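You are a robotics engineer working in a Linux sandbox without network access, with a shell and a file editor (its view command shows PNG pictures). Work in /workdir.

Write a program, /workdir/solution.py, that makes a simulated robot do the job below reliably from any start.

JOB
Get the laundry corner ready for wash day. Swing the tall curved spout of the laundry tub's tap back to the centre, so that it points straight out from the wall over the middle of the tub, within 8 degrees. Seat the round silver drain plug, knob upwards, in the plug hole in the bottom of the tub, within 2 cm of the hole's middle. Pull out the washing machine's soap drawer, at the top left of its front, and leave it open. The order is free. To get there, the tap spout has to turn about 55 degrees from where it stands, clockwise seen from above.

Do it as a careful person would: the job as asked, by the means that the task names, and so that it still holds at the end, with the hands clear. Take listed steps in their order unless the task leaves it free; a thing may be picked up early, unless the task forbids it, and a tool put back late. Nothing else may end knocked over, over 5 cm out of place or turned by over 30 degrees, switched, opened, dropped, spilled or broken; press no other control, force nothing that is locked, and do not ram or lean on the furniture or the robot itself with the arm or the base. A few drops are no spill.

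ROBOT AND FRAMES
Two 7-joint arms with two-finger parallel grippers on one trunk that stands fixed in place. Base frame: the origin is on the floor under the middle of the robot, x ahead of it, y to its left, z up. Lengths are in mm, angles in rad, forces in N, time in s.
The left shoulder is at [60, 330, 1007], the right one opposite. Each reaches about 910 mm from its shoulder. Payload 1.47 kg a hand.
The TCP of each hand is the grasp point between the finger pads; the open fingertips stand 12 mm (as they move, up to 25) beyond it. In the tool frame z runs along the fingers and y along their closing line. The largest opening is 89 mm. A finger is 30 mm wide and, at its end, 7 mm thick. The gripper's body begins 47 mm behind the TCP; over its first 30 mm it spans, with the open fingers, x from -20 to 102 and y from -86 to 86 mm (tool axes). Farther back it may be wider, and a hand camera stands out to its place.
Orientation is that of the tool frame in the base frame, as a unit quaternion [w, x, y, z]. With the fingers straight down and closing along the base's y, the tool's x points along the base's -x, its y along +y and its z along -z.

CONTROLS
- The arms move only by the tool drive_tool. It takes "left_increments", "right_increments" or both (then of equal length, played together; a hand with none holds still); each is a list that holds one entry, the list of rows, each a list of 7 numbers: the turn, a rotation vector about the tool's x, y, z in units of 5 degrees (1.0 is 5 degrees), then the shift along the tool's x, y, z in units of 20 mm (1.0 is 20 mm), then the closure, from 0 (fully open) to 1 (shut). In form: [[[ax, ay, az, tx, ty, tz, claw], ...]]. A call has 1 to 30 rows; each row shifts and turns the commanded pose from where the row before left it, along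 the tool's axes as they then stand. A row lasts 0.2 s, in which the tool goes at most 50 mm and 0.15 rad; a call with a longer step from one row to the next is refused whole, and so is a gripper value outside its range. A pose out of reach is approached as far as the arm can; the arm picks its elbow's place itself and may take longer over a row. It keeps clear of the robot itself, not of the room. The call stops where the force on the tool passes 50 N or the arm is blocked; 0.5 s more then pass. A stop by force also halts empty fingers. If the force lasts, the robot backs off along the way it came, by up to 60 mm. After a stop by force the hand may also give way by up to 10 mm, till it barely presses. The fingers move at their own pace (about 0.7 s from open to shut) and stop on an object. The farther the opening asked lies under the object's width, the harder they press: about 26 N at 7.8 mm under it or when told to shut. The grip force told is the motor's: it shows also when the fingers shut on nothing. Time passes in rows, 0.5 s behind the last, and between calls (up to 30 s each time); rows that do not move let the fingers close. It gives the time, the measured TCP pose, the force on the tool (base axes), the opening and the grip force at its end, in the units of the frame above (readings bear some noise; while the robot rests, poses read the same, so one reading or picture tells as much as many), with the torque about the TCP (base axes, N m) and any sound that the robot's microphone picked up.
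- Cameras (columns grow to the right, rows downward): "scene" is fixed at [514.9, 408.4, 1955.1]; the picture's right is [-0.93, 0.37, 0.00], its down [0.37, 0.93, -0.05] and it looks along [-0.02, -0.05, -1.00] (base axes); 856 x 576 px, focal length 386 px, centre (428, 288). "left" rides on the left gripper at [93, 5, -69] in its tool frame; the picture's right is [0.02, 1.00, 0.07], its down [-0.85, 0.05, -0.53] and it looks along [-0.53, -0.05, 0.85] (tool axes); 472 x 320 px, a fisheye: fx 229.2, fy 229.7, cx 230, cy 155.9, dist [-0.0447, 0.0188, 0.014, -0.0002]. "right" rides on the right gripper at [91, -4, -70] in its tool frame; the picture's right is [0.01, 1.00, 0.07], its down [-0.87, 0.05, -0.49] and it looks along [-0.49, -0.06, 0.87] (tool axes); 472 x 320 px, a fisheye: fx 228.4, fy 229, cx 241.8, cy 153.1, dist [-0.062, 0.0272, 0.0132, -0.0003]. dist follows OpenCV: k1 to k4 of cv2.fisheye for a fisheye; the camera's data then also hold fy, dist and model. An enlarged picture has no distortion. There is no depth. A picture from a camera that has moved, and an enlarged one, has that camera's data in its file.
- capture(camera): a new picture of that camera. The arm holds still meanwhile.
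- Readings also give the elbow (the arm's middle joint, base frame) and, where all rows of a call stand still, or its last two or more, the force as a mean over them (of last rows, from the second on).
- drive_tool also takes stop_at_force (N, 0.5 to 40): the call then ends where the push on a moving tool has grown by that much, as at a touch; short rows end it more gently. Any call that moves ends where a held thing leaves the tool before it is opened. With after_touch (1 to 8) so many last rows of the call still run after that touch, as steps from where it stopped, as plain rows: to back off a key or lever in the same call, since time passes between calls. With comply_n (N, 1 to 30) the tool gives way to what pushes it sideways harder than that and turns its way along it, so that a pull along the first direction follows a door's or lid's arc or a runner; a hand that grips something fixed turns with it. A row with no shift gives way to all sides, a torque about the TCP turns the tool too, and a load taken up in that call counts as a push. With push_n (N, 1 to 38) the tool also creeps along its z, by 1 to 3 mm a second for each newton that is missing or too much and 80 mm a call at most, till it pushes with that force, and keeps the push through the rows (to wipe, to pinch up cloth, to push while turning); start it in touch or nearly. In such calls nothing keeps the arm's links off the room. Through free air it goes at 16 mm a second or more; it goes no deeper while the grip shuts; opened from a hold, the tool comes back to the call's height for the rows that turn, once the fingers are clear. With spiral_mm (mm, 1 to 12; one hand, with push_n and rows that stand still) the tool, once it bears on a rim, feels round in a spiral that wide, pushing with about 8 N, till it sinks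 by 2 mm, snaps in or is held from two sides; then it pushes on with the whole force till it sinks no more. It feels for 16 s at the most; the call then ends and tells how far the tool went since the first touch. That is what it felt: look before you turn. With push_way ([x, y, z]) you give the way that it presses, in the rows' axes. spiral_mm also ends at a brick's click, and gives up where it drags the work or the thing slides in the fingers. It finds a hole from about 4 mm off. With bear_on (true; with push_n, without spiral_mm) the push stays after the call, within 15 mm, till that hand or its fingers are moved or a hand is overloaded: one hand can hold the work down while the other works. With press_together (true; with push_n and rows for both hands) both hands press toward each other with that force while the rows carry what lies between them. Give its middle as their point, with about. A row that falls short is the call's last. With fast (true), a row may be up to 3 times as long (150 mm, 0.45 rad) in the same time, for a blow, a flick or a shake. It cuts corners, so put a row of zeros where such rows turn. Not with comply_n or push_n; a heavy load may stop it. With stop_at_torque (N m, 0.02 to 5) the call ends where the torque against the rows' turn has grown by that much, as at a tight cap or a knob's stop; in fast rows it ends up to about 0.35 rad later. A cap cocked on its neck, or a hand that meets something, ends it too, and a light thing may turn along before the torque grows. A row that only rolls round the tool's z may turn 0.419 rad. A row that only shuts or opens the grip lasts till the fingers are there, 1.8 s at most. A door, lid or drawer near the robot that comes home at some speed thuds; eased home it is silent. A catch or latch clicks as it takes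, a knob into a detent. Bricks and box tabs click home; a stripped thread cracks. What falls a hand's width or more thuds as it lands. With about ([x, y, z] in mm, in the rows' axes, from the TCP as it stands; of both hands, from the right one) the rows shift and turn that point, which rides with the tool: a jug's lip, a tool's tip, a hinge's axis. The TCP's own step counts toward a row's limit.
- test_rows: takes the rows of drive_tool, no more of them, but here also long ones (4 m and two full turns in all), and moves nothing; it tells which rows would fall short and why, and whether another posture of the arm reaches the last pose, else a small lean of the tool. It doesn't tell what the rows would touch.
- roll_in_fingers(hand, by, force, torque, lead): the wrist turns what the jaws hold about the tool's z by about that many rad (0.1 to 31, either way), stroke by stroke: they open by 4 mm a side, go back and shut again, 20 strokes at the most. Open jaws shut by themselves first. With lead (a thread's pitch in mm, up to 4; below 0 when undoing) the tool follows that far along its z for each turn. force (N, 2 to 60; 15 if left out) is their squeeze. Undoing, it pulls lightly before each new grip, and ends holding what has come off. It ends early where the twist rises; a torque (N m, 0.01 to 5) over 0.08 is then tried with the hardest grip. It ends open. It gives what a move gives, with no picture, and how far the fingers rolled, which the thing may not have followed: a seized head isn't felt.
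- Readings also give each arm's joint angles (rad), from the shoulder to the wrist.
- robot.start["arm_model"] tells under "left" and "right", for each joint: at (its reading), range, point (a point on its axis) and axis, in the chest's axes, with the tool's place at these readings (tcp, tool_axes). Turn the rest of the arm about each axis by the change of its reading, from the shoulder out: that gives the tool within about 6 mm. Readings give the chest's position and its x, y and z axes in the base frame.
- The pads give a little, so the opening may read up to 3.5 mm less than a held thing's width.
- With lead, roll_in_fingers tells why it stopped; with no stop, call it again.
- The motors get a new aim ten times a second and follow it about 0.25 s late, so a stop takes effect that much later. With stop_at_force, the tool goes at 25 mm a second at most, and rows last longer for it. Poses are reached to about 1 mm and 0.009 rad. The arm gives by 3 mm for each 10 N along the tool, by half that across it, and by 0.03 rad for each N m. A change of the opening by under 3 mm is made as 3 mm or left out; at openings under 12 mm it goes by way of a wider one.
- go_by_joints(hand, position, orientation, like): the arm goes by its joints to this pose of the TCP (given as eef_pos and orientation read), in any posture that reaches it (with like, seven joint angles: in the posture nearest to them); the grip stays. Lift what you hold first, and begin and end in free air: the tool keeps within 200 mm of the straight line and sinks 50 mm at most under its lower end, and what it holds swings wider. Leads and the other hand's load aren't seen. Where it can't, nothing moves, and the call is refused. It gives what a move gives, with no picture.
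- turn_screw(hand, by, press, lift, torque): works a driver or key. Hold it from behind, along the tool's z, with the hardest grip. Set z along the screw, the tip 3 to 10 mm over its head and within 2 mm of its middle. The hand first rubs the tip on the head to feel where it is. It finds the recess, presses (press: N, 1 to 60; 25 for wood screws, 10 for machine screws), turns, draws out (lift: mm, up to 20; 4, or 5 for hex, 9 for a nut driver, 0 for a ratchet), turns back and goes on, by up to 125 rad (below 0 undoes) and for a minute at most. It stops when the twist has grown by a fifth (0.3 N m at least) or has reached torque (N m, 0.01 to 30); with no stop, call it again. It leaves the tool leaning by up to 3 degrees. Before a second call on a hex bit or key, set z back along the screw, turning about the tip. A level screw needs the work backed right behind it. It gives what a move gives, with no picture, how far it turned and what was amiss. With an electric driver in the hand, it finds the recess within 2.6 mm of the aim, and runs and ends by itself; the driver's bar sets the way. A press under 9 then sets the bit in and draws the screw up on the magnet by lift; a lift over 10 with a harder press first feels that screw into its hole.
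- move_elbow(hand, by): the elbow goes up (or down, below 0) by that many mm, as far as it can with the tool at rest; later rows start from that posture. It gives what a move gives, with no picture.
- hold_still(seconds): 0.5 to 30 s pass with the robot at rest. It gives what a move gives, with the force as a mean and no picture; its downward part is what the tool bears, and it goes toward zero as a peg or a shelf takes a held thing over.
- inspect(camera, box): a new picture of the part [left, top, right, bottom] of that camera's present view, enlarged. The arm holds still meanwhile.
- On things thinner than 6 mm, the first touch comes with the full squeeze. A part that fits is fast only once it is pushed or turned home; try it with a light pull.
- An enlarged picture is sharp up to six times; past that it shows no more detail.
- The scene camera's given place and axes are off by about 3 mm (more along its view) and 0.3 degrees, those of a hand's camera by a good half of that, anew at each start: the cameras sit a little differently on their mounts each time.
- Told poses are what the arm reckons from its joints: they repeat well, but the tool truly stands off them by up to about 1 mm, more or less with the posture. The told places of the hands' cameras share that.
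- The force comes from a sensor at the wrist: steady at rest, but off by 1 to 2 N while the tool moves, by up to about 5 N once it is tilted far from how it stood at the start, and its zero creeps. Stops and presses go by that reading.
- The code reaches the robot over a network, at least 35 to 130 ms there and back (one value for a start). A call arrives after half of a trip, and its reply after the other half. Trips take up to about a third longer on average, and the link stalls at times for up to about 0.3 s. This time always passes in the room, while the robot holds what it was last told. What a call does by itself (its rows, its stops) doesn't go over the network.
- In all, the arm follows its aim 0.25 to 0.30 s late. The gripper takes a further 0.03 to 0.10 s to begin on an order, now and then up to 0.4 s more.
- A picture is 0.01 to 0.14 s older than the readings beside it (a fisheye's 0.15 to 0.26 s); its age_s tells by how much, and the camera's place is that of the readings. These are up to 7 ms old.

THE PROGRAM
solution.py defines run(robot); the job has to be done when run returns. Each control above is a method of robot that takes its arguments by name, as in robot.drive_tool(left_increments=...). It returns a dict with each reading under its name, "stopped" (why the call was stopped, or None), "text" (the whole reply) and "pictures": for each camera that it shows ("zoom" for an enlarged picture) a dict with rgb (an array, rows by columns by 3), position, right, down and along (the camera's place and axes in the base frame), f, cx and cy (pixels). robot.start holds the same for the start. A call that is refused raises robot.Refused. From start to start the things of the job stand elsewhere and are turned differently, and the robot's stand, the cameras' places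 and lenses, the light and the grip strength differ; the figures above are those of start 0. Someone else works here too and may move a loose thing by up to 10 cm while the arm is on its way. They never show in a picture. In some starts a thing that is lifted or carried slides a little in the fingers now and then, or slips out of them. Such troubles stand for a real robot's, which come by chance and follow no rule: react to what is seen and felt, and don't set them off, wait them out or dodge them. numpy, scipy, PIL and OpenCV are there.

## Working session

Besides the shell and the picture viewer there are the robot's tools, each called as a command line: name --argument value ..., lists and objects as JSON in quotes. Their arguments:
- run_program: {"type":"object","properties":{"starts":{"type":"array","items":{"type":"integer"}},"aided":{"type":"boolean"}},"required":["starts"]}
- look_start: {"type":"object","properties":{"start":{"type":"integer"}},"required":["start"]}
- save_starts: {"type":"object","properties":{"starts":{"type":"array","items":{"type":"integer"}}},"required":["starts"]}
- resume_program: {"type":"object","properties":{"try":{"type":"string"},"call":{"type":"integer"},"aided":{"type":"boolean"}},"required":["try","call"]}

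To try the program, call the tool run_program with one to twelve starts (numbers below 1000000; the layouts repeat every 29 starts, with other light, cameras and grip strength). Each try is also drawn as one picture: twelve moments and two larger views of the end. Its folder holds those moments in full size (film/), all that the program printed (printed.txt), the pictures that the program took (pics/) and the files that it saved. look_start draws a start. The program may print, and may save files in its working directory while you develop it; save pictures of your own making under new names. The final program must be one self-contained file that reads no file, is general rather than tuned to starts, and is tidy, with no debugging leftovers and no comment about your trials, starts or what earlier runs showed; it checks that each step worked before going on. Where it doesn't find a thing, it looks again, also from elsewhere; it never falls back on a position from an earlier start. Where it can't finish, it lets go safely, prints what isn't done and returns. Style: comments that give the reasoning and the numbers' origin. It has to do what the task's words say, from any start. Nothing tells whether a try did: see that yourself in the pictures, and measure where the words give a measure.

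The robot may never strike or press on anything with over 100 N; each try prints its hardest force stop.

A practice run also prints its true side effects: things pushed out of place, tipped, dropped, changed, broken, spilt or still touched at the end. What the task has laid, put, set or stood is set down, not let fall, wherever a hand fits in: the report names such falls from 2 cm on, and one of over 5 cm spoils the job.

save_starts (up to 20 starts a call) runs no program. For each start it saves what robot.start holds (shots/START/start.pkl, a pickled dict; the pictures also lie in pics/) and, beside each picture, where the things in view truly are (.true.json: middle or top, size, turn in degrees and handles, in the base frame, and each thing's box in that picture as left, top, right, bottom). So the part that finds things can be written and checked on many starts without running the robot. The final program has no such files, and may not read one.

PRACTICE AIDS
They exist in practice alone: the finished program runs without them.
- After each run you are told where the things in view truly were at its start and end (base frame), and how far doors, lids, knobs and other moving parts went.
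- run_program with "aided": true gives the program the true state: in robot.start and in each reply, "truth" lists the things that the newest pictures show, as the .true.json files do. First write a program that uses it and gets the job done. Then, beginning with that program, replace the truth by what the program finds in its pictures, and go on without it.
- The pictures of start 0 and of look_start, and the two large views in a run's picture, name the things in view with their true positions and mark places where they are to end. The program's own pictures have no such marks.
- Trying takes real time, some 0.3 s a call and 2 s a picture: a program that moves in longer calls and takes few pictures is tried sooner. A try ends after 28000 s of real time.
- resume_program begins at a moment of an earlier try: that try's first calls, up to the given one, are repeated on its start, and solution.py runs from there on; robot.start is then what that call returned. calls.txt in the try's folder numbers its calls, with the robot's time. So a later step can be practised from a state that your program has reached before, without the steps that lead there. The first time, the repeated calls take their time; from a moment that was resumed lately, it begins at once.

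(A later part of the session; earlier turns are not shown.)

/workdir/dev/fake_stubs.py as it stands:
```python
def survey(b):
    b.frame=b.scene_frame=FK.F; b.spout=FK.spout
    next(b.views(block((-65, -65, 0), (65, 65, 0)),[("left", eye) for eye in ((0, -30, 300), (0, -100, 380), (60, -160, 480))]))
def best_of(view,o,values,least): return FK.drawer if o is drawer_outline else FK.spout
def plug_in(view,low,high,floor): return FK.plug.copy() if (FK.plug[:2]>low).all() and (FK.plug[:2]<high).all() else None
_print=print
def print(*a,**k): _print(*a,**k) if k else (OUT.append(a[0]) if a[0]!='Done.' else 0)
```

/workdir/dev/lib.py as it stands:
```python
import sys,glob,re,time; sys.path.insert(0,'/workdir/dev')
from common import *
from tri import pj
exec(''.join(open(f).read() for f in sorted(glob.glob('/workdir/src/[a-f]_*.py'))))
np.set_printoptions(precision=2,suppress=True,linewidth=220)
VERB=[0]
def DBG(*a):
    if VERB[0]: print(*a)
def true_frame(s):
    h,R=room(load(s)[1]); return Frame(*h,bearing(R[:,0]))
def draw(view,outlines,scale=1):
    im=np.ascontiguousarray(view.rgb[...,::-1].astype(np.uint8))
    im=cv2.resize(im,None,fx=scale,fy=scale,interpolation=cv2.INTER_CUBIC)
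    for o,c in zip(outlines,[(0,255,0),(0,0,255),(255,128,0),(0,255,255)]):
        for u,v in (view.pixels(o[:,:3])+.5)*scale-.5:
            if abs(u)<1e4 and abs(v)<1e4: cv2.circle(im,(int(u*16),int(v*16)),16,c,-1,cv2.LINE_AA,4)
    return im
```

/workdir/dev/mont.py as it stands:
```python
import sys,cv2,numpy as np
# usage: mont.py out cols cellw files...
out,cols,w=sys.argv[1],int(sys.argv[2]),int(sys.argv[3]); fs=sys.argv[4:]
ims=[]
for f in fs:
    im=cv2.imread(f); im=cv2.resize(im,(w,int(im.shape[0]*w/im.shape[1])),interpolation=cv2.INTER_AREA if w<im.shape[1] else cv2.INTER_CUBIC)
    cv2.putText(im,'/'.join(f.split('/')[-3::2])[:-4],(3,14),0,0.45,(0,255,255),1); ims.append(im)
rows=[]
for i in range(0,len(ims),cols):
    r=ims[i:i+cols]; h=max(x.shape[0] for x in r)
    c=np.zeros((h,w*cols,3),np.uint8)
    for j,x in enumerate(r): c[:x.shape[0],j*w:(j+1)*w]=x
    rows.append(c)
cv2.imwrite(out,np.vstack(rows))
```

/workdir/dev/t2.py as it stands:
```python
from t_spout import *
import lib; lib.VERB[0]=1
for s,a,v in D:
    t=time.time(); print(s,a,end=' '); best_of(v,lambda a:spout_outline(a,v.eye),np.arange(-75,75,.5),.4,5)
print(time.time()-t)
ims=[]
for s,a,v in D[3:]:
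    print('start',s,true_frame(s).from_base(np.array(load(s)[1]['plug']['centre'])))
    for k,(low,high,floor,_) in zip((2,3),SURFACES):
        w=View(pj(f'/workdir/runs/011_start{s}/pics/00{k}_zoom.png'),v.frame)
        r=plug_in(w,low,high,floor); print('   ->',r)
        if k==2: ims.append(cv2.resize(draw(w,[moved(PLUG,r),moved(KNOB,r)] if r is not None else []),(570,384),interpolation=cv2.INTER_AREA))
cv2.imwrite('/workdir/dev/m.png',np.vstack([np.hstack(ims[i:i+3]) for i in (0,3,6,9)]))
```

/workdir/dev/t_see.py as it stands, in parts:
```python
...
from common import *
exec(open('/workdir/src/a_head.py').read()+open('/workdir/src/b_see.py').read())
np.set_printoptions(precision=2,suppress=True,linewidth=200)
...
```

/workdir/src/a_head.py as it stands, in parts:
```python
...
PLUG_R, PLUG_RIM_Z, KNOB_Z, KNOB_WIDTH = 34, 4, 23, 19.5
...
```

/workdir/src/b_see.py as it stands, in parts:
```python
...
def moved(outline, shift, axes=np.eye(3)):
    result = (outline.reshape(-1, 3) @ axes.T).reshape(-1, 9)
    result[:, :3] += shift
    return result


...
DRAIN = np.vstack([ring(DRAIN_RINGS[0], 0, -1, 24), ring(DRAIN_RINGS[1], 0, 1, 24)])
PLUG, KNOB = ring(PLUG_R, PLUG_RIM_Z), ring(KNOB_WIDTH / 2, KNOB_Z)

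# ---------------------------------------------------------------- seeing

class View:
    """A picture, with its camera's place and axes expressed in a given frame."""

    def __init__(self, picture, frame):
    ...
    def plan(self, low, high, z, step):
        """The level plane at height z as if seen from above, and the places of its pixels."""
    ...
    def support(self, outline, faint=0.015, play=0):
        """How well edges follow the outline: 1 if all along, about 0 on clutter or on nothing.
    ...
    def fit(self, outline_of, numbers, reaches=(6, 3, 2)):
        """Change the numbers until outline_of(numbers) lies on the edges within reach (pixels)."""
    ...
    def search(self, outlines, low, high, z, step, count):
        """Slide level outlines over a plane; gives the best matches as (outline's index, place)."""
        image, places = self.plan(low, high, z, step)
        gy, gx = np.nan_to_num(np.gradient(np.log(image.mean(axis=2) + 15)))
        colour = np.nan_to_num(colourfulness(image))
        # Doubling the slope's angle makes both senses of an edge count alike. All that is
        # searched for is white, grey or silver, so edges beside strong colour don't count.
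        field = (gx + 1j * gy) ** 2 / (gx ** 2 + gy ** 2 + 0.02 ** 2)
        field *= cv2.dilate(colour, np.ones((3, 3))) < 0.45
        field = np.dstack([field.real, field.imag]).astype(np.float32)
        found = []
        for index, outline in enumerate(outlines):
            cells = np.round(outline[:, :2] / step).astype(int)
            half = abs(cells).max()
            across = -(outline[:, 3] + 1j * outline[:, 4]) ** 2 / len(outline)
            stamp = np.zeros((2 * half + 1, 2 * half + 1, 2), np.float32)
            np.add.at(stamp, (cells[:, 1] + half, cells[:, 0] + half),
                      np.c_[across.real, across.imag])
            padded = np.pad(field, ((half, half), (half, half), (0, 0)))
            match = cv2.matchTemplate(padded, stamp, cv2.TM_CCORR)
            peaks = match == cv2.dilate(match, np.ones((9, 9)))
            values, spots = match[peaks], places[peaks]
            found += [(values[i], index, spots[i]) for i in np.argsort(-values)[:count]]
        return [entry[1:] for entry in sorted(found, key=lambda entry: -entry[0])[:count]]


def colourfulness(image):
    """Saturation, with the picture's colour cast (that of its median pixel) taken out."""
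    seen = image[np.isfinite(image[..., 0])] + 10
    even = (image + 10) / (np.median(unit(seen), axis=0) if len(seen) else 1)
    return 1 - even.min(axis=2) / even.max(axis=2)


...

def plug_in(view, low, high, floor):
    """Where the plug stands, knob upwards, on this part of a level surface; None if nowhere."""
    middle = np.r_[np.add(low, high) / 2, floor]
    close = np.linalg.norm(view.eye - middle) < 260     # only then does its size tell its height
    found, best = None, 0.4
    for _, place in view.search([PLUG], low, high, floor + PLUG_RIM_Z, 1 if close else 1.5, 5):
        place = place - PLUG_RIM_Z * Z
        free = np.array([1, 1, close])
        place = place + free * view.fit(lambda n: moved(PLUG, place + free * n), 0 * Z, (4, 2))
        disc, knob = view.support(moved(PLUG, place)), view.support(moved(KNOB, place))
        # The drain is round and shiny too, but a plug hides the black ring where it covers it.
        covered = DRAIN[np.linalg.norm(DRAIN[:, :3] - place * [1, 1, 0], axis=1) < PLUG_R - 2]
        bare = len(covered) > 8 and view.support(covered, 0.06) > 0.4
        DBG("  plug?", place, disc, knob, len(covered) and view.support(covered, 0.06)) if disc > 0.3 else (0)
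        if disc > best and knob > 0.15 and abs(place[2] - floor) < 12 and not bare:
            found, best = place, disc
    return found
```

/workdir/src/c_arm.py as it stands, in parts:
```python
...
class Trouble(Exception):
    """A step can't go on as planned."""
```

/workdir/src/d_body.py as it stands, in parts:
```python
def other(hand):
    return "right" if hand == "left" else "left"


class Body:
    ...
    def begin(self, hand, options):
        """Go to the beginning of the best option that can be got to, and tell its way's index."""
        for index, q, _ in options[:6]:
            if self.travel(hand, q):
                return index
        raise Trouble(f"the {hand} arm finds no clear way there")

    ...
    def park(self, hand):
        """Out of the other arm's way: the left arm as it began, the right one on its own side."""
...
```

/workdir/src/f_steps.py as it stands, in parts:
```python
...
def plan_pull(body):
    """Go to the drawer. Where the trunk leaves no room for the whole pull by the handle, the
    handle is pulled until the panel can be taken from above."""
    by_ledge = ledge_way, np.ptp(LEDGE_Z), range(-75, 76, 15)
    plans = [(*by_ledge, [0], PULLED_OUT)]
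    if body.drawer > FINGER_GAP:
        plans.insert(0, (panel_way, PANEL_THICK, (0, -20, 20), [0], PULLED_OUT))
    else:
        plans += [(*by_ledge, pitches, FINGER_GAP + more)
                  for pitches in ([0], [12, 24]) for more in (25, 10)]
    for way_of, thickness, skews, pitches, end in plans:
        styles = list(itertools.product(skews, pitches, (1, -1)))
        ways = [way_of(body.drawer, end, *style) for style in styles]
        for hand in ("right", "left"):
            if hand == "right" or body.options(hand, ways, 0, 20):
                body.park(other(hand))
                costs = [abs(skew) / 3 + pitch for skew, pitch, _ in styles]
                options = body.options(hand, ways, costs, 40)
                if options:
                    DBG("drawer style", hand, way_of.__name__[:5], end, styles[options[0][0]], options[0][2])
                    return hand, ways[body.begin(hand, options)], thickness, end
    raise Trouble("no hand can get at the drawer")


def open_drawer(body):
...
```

View /workdir/dev/m.png

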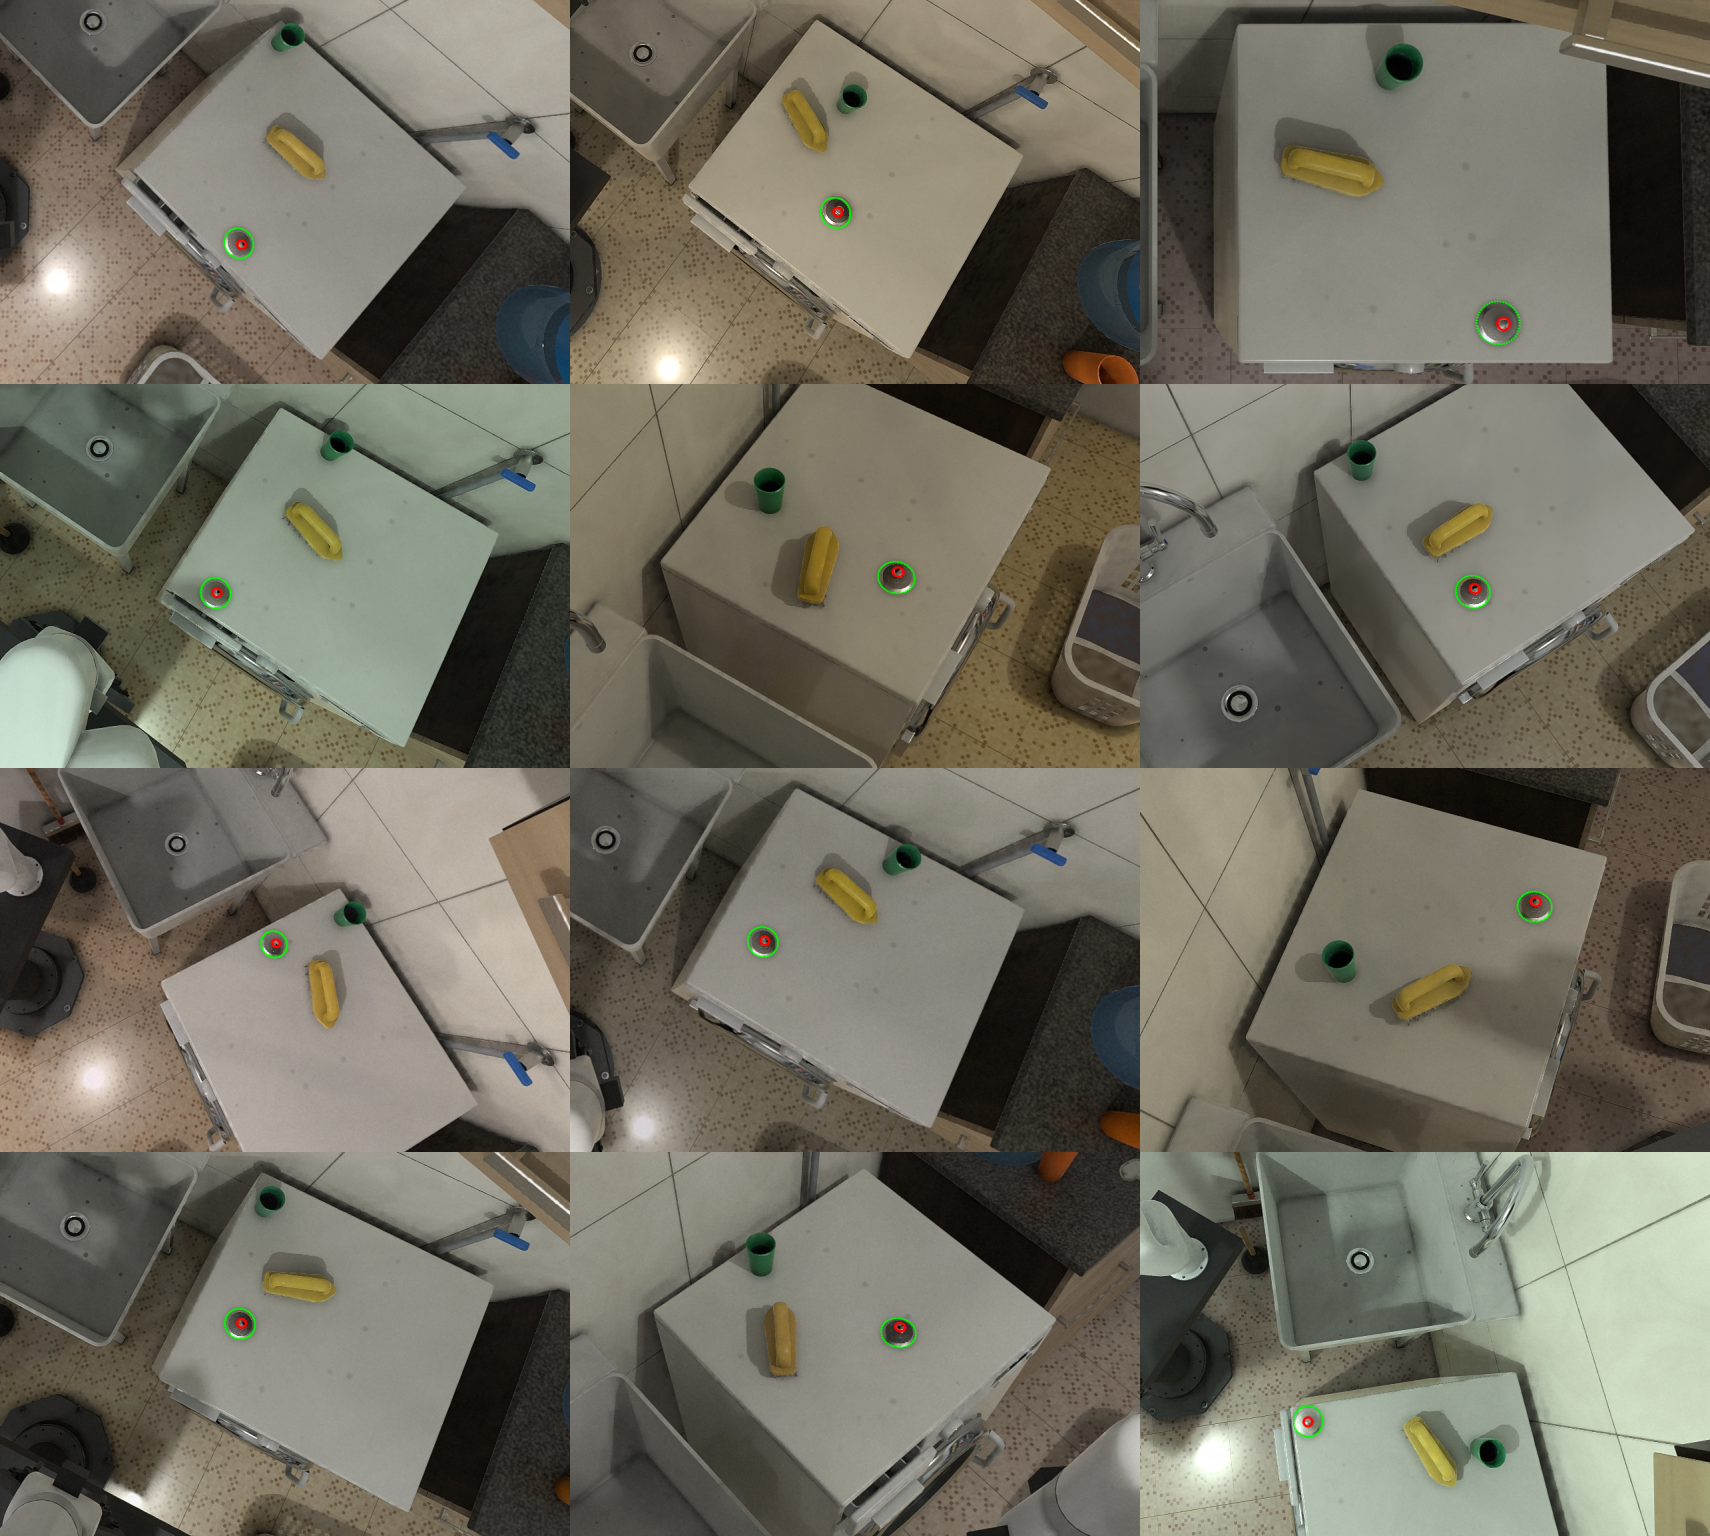

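```bash
cd /workdir && ls runs/00[789]_*/pics/*zoom.png runs/010*/pics/*zoom.png | tr '\n' ' '; python3 dev/mont.py dev/m.png 7 280 runs/007_start0/pics/0{26,33}_zoom.png $(ls runs/008_start0/pics/*zoom.png | head -8) runs/009_start0/pics/0{05,10,17,24}_zoom.png runs/009_start2/pics/*zoom.png $(ls runs/010_start2/pics/*zoom.png | head -7)
```

```text
runs/007_start0/pics/002_zoom.png runs/007_start0/pics/004_zoom.png runs/007_start0/pics/006_zoom.png runs/007_start0/pics/008_zoom.png runs/007_start0/pics/011_zoom.png runs/007_start0/pics/015_zoom.png runs/007_start0/pics/018_zoom.png runs/007_start0/pics/023_zoom.png runs/007_start0/pics/026_zoom.png runs/007_start0/pics/033_zoom.png runs/008_start0/pics/007_zoom.png runs/008_start0/pics/011_zoom.png runs/008_start0/pics/014_zoom.png runs/009_start0/pics/001_zoom.png runs/009_start0/pics/005_zoom.png runs/009_start0/pics/006_zoom.png runs/009_start0/pics/010_zoom.png runs/009_start0/pics/017_zoom.png runs/009_start0/pics/024_zoom.png runs/009_start0/pics/028_zoom.png runs/009_start0/pics/032_zoom.png runs/009_start0/pics/048_zoom.png runs/009_start0/pics/054_zoom.png runs/009_start0/pics/058_zoom.png runs/009_start2/pics/001_zoom.png runs/009_start2/pics/006_zoom.png runs/009_start2/pics/007_zoom.png runs/009_start2/pics/012_zoom.png runs/010_start2/pics/001_zoom.png runs/010_start2/pics/002_zoom.png runs/010_start2/pics/023_zoom.png runs/010_start2/pics/032_zoom.png runs/010_start2/pics/042_zoom.png runs/010_start2/pics/051_zoom.png runs/010_start2/pics/061_zoom.png 
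```

View /workdir/dev/m.png

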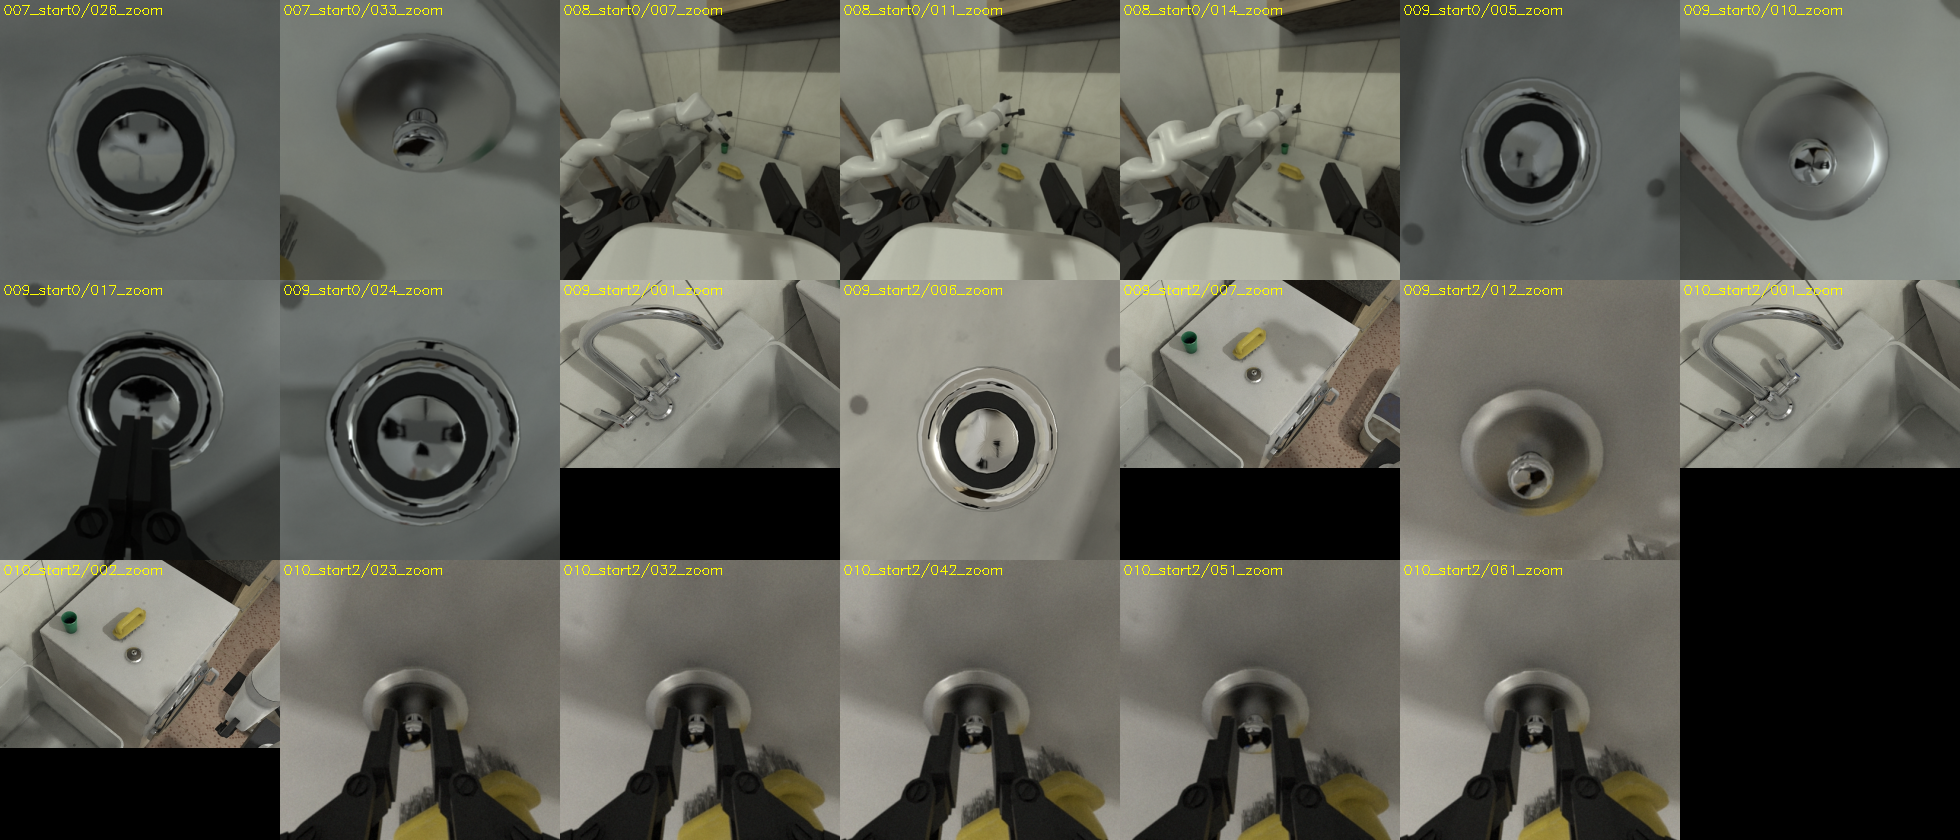

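```bash
cd /workdir && python3 - <<'EOF'
p='src/b_see.py'; s=open(p).read()
old=s[s.index('def plug_in('):]
new='''def plug_in(view, low, high, floor):
    """Where the plug stands, knob upwards, on this part of a level surface; None if nowhere."""
    middle = np.r_[np.add(low, high) / 2, floor]
    close = np.linalg.norm(view.eye - middle) < 260     # only then does its size tell its height
    image, places = view.plan(low, high, floor + PLUG_RIM_Z, 3)
    coloured = np.nan_to_num(colourfulness(image)) > COLOURED
    found, best = None, 0
    for _, place in view.search([PLUG], low, high, floor + PLUG_RIM_Z, 1 if close else 1.5, 8):
        place = place - PLUG_RIM_Z * Z
        free = np.array([1, 1, close])
        place = place + free * view.fit(lambda n: moved(PLUG, place + free * n), 0 * Z, (4, 2))
        disc, knob = (view.support(moved(part, place), play=1) for part in (PLUG, KNOB))
        silver = coloured[np.linalg.norm(places - place, axis=2) < PLUG_R].mean() < 0.25
        # The drain is round and shiny too, but a plug hides the black ring where it covers it.
        covered = DRAIN[np.linalg.norm(DRAIN[:, :3] - place * [1, 1, 0], axis=1) < PLUG_R]
        bare = len(covered) > 12 and view.support(covered, 0.08, play=5) > 0.7
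        DBG("  plug?", place, disc, knob, silver, len(covered) and view.support(covered, 0.08, play=5)) if disc > 0.35 and silver else (0)
        if disc > 0.4 and knob > 0.3 and silver and not bare and abs(place[2] - floor) < 12:
            if disc + knob > best:
                found, best = place, disc + knob
    return found


'''
s=s.replace(old,new)
s=s.replace('np.ones((3, 3))) < 0.45','np.ones((3, 3))) < COLOURED')
s=s.replace('''# ---------------------------------------------------------------- seeing
''','''# ---------------------------------------------------------------- seeing

COLOURED = 0.45     # a saturation between that of tinted greys and that of coloured plastic

''')
open(p,'w').write(s)
p='src/e_find.py'; s=open(p).read()
s=s.replace('> 0.45]','> COLOURED]')
open(p,'w').write(s)
p='src/f_steps.py'; s=open(p).read()
old=s[s.index('        for hand in ("right", "left"):\n            if hand == "right" or'):s.index('    raise Trouble("no hand can get at the drawer")')]
new='''        costs = [abs(skew) / 3 + pitch for skew, pitch, _ in styles]
        for hand in ("right", "left"):
            body.park(other(hand))
            options = body.options(hand, ways, costs, 40)
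            if options:
                DBG("drawer style", hand, way_of.__name__[:5], end, styles[options[0][0]], options[0][2])
                return hand, ways[body.begin(hand, options)], thickness, end
'''
s=s.replace(old,new)
open(p,'w').write(s)
EOF
sed -i 's/def best_of(view,o,values,least)/def best_of(view,o,values,least,play=0)/' dev/fake_stubs.py
sed -i "s/    if VERB\[0\]: print(\*a)/    if VERB[0]: print(*[('%.2f'%x if isinstance(x,(float,np.floating)) else x) for x in a])/" dev/lib.py
cd dev && OMP_NUM_THREADS=1 python3 t2.py | tail -n +17; cd .. ; dev/build.sh
```

```text
start 1 [ 703.64 -216.36  314.  ]
  plug? [ 698.46 -214.92  300.  ] 0.81 0.77 True 0
  plug? [436.31 237.69 300.  ] 0.38 0.19 True 0
  plug? [454.7  238.75 300.  ] 0.50 0.32 True 0
   -> [ 698.46 -214.92  300.  ]
  plug? [2.53 0.15 0.  ] 0.89 -0.00 True 0.95
  plug? [ 217.33 -208.45    0.  ] 0.40 0.04 True 0
   -> None
start 3 [ 720.1  -104.89  313.  ]
  plug? [ 714.13 -111.27  300.  ] 0.71 0.32 True 0
  plug? [ 722.02 -108.52  300.  ] 0.69 0.05 True 0
  plug? [604.95 130.92 300.  ] 0.56 0.38 True 0
  plug? [597.34 127.61 300.  ] 0.52 0.35 True 0
  plug? [584.01 182.79 300.  ] 0.38 0.05 True 0
   -> [ 714.13 -111.27  300.  ]
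  plug? [-0.64 -0.47  0.  ] 0.91 0.06 True 0.95
  plug? [ 8.78 -1.37  0.  ] 0.61 0.17 True 0.96
  plug? [ 162.13 -206.13    0.  ] 0.39 0.04 True 0
  plug? [ 226.01 -222.14    0.  ] 0.36 0.04 True 0
   -> None
start 4 [ 824.19 -208.55  314.  ]
  plug? [ 819.19 -208.16  300.  ] 0.83 0.72 True 0
  plug? [655.73 194.26 300.  ] 0.51 0.22 True 0
   -> [ 819.19 -208.16  300.  ]
  plug? [ 1.92 -0.47  0.  ] 0.86 -0.13 True 0.96
  plug? [ 218.37 -214.88    0.  ] 0.36 0.02 True 0
   -> None
start 5 [ 512.81 -220.56  313.  ]
  plug? [ 507.29 -219.8   300.  ] 0.88 0.74 True 0
  plug? [578.85 242.22 300.  ] 0.47 0.36 True 0
  plug? [566.03 247.59 300.  ] 0.54 0.30 True 0
  plug? [573.69 245.9  300.  ] 0.57 0.23 True 0
  plug? [440.13 260.3  300.  ] 0.39 0.03 True 0
  plug? [572.53 241.12 300.  ] 0.51 0.08 True 0
   -> [ 507.29 -219.8   300.  ]
  plug? [-1.99 -1.96  0.  ] 0.94 0.02 True 0.96
  plug? [ 198.69 -204.36    0.  ] 0.35 0.03 True 0
   -> None
start 6 [ 613.7  -121.14  313.  ]
  plug? [ 609.06 -121.58  300.  ] 0.84 0.83 True 0
  plug? [618.42 226.86 300.  ] 0.58 0.04 True 0
   -> [ 609.06 -121.58  300.  ]
  plug? [ 3.97 -2.77  0.  ] 0.92 -0.01 True 0.95
  plug? [   8.48 -181.66    0.  ] 0.35 0.07 True 0
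   -> None
start 7 [ 537.71 -128.76  314.  ]
  plug? [ 534.35 -127.47  300.  ] 0.79 0.72 True 0
  plug? [500.84 230.28 300.  ] 0.57 0.34 True 0
  plug? [427.89 241.92 300.  ] 0.47 0.01 True 0
  plug? [497.96 225.91 300.  ] 0.54 0.03 True 0
   -> [ 534.35 -127.47  300.  ]
  plug? [ 3.08 -2.09  0.  ] 0.91 0.00 True 0.97
  plug? [ 219.64 -215.04    0.  ] 0.36 0.00 True 0
   -> None
start 8 [459.3   37.18 313.  ]
  plug? [456.05  37.37 300.  ] 0.71 0.77 True 0
  plug? [456.85  45.41 300.  ] 0.62 0.24 True 0
  plug? [472.46 246.51 300.  ] 0.50 0.17 True 0
  plug? [487.74 246.21 300.  ] 0.59 0.48 True 0
   -> [456.05  37.37 300.  ]
  plug? [ 0.78 -1.2   0.  ] 0.91 0.03 True 0.96
  plug? [-15.52  -3.89   0.  ] 0.71 0.06 True 0.97
  plug? [ 9.11 -0.67  0.  ] 0.71 0.30 True 0.96
  plug? [ 184.35 -231.37    0.  ] 0.35 0.13 True 0
   -> None
start 9 [ 517.16 -102.6   313.  ]
  plug? [ 511.59 -102.17  300.  ] 0.77 0.61 True 0
  plug? [698.97 223.01 300.  ] 0.54 0.14 True 0
  plug? [ 965.34 -246.65  300.  ] 0.36 0.00 True 0
  plug? [629.94 242.6  300.  ] 0.37 -0.03 True 0
  plug? [438.28 258.64 300.  ] 0.37 0.07 True 0
   -> [ 511.59 -102.17  300.  ]
  plug? [-1.96 -3.55  0.  ] 0.91 0.02 True 0.96
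  plug? [-16.62   0.72   0.  ] 0.70 0.03 True 0.96
  plug? [ 5.42 10.49  0.  ] 0.69 0.20 True 0.96
  plug? [ 207.3  -207.28    0.  ] 0.37 0.05 True 0
   -> None
start 12 [ 845.71 -159.9   313.  ]
  plug? [ 840.62 -160.52  300.  ] 0.86 0.80 True 0
  plug? [596.68 160.15 300.  ] 0.51 0.32 True 0
  plug? [579.73 209.44 300.  ] 0.41 0.01 True 0
   -> [ 840.62 -160.52  300.  ]
  plug? [ 0.16 -0.98  0.  ] 0.92 -0.00 True 0.96
  plug? [ 217.63 -215.64    0.  ] 0.38 0.04 True 0
  plug? [217.33 156.82   0.  ] 0.37 0.03 True 0
   -> None
start 16 [519.57 -79.76 313.  ]
  plug? [515.42 -77.81 300.  ] 0.75 0.74 True 0
  plug? [457.44 203.29 300.  ] 0.65 0.35 True 0
  plug? [456.3  203.07 300.  ] 0.65 0.28 True 0
  plug? [457.51 203.66 300.  ] 0.65 0.36 True 0
  plug? [441.24 207.4  300.  ] 0.42 0.39 True 0
   -> [515.42 -77.81 300.  ]
  plug? [ 1.4  -2.84  0.  ] 0.89 -0.12 True 0.96
  plug? [ -5.58 -12.96   0.  ] 0.59 0.46 True 0.96
   -> None
start 17 [741.08 -85.96 314.  ]
  plug? [738.58 -84.27 300.  ] 0.85 0.82 True 0
  plug? [648.79 225.18 300.  ] 0.42 0.00 True 0
  plug? [653.77 212.89 300.  ] 0.42 0.22 True 0
  plug? [432.42 247.34 300.  ] 0.35 0.04 True 0
  plug? [636.46 224.91 300.  ] 0.40 0.11 True 0
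   -> [738.58 -84.27 300.  ]
  plug? [-2.78 -3.02  0.  ] 0.89 0.10 True 0.95
  plug? [-0.32  7.03  0.  ] 0.85 0.14 True 0.95
   -> None
start 77 [ 446.83 -235.38  313.  ]
  plug? [ 441.85 -233.51  300.  ] 0.60 0.26 True 0
  plug? [ 448.94 -231.26  300.  ] 0.61 0.14 True 0
  plug? [547.47 209.64 300.  ] 0.37 -0.00 True 0
  plug? [567.42 157.93 300.  ] 0.57 0.11 True 0
  plug? [556.66 159.22 300.  ] 0.50 0.44 True 0
   -> [556.66 159.22 300.  ]
  plug? [ 1.32 -1.02  0.  ] 0.92 -0.10 True 0.97
   -> None
```

run_program --starts '[0,2,7]' --aided true

```text
start 0: the program ran to its end; ended at 182 s after 98 calls; force stops 0; side effects: none; picture: runs/012_start0/film.png
truly, at the start (base frame, mm): tap spout middle [665.0, 800.0, 1134.0], turned to 55.0 degrees (shut 0.0, open 60.0); plug middle [760.0, 350.0, 868.0], turned -149.0 degrees; laundry tub plug hole top [457.0, 690.0, 554.0], turned -46.0 degrees; washing machine soap drawer middle [657.0, 157.0, 774.0], slid to 29.9 (shut 0.0, open 200.0); fuse box cover middle [-209.0, 491.0, 1411.0], turned to -0.0 degrees (shut 0.0, open 100.0)
truly, at the end (base frame, mm): tap spout middle [598.0, 823.0, 1134.0], turned to 0.5 degrees (shut 0.0, open 60.0); plug middle [460.0, 690.0, 568.0], turned -146.0 degrees; laundry tub plug hole top [457.0, 690.0, 554.0], turned -46.0 degrees; washing machine soap drawer middle [540.0, 45.0, 774.0], slid to 191.4 (shut 0.0, open 200.0); fuse box cover middle [-209.0, 491.0, 1411.0], turned to -0.0 degrees (shut 0.0, open 100.0)
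truly, parts that move: tap spout turns from 0 (shut) to 60 (open) degrees: 55 at the start, 0.5 to 55 on the way, 0.5 at the end; washing machine soap drawer slides from 0 (shut) to 200 (open) mm: 29.9 at the start, 28.7 to 191.4 on the way, 191.4 at the end; fuse box cover turns from 0 (shut) to 100 (open) degrees: -0 at the start, -0 to -0 on the way, -0 at the end; cold tap turns from 0 (shut) to 85 (open) degrees: 0 at the start, 0 to 0 on the way, 0 at the end; hot tap turns from 0 (shut) to 85 (open) degrees: 0 at the start, 0 to 0 on the way, 0 at the end; washing machine program dial turns from 0 (shut) to 315 (open) degrees: 0 at the start, 0 to 0 on the way, 0 at the end; washing machine door turns from 0 (shut) to 130 (open) degrees: 0 at the start, 0 to 0 on the way, 0 at the end
Done.

start 2: the program ran to its end; ended at 209 s after 113 calls; force stops 0; side effects: none; picture: runs/012_start2/film.png
truly, at the start (base frame, mm): tap spout middle [981.0, 222.0, 1124.0], turned to 55.0 degrees (shut 0.0, open 60.0); plug middle [690.0, -284.0, 857.0], turned 86.0 degrees; laundry tub plug hole top [752.0, 280.0, 544.0], turned -89.0 degrees; washing machine soap drawer middle [573.0, -249.0, 763.0], slid to 0.0 (shut 0.0, open 200.0)
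truly, at the end (base frame, mm): tap spout middle [946.0, 285.0, 1124.0], turned to 0.1 degrees (shut 0.0, open 60.0); plug middle [752.0, 281.0, 557.0], turned 110.0 degrees; laundry tub plug hole top [752.0, 280.0, 544.0], turned -89.0 degrees; washing machine soap drawer middle [456.0, -252.0, 763.0], slid to 116.4 (shut 0.0, open 200.0); washing machine program dial middle [486.0, -432.0, 770.0], turned to 0.0 degrees (shut 0.0, open 315.0); washing machine power button middle [498.0, -586.0, 754.0], slid to -0.0 (shut 0.0, open 2.0)
truly, parts that move: tap spout turns from 0 (shut) to 60 (open) degrees: 55 at the start, 0.1 to 55 on the way, 0.1 at the end; washing machine soap drawer slides from 0 (shut) to 200 (open) mm: 0 at the start, 0 to 116.5 on the way, 116.4 at the end; washing machine program dial turns from 0 (shut) to 315 (open) degrees: 0 at the start, 0 to 0 on the way, 0 at the end; hot tap turns from 0 (shut) to 85 (open) degrees: 0 at the start, 0 to 0 on the way, 0 at the end; cold tap turns from 0 (shut) to 85 (open) degrees: 0 at the start, 0 to 0 on the way, 0 at the end; washing machine power button slides from 0 (shut) to 2 (open) mm: -0 at the start, -0 to -0 on the way, -0 at the end; washing machine door turns from 0 (shut) to 130 (open) degrees: 0 at the start, 0 to 0 on the way, 0 at the end
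open_drawer: the fingers missed the drawer
open_drawer: the fingers missed the drawer
open_drawer: the fingers missed the drawer
open_drawer: the fingers missed the drawer
Not done: open_drawer (the fingers missed the drawer)

start 7: the program ran to its end; ended at 111 s after 56 calls; force stops 0; side effects: none; picture: runs/012_start7/film.png
truly, at the start (base frame, mm): tap spout middle [644.0, 803.0, 1132.0], turned to 55.0 degrees (shut 0.0, open 60.0); plug middle [720.0, 215.0, 866.0], turned -67.0 degrees; laundry tub plug hole top [437.0, 690.0, 552.0], turned -46.0 degrees; washing machine soap drawer middle [665.0, 180.0, 772.0], slid to 0.0 (shut 0.0, open 200.0)
truly, at the end (base frame, mm): tap spout middle [575.0, 825.0, 1132.0], turned to -0.3 degrees (shut 0.0, open 60.0); plug middle [437.0, 691.0, 566.0], turned -54.0 degrees; laundry tub plug hole top [437.0, 690.0, 552.0], turned -46.0 degrees; washing machine soap drawer middle [534.0, 52.0, 772.0], slid to 183.4 (shut 0.0, open 200.0)
truly, parts that move: tap spout turns from 0 (shut) to 60 (open) degrees: 55 at the start, -0.3 to 55 on the way, -0.3 at the end; washing machine soap drawer slides from 0 (shut) to 200 (open) mm: 0 at the start, 0 to 185.7 on the way, 183.4 at the end; cold tap turns from 0 (shut) to 85 (open) degrees: 0 at the start, 0 to 0 on the way, 0 at the end; hot tap turns from 0 (shut) to 85 (open) degrees: 0 at the start, 0 to 0 on the way, 0 at the end; washing machine program dial turns from 0 (shut) to 315 (open) degrees: 0 at the start, 0 to 0 on the way, 0 at the end; washing machine power button slides from 0 (shut) to 2 (open) mm: -0 at the start, -0 to -0 on the way, -0 at the end; washing machine door turns from 0 (shut) to 130 (open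) degrees: 0 at the start, 0 to 0 on the way, 0 at the end
Done.
```

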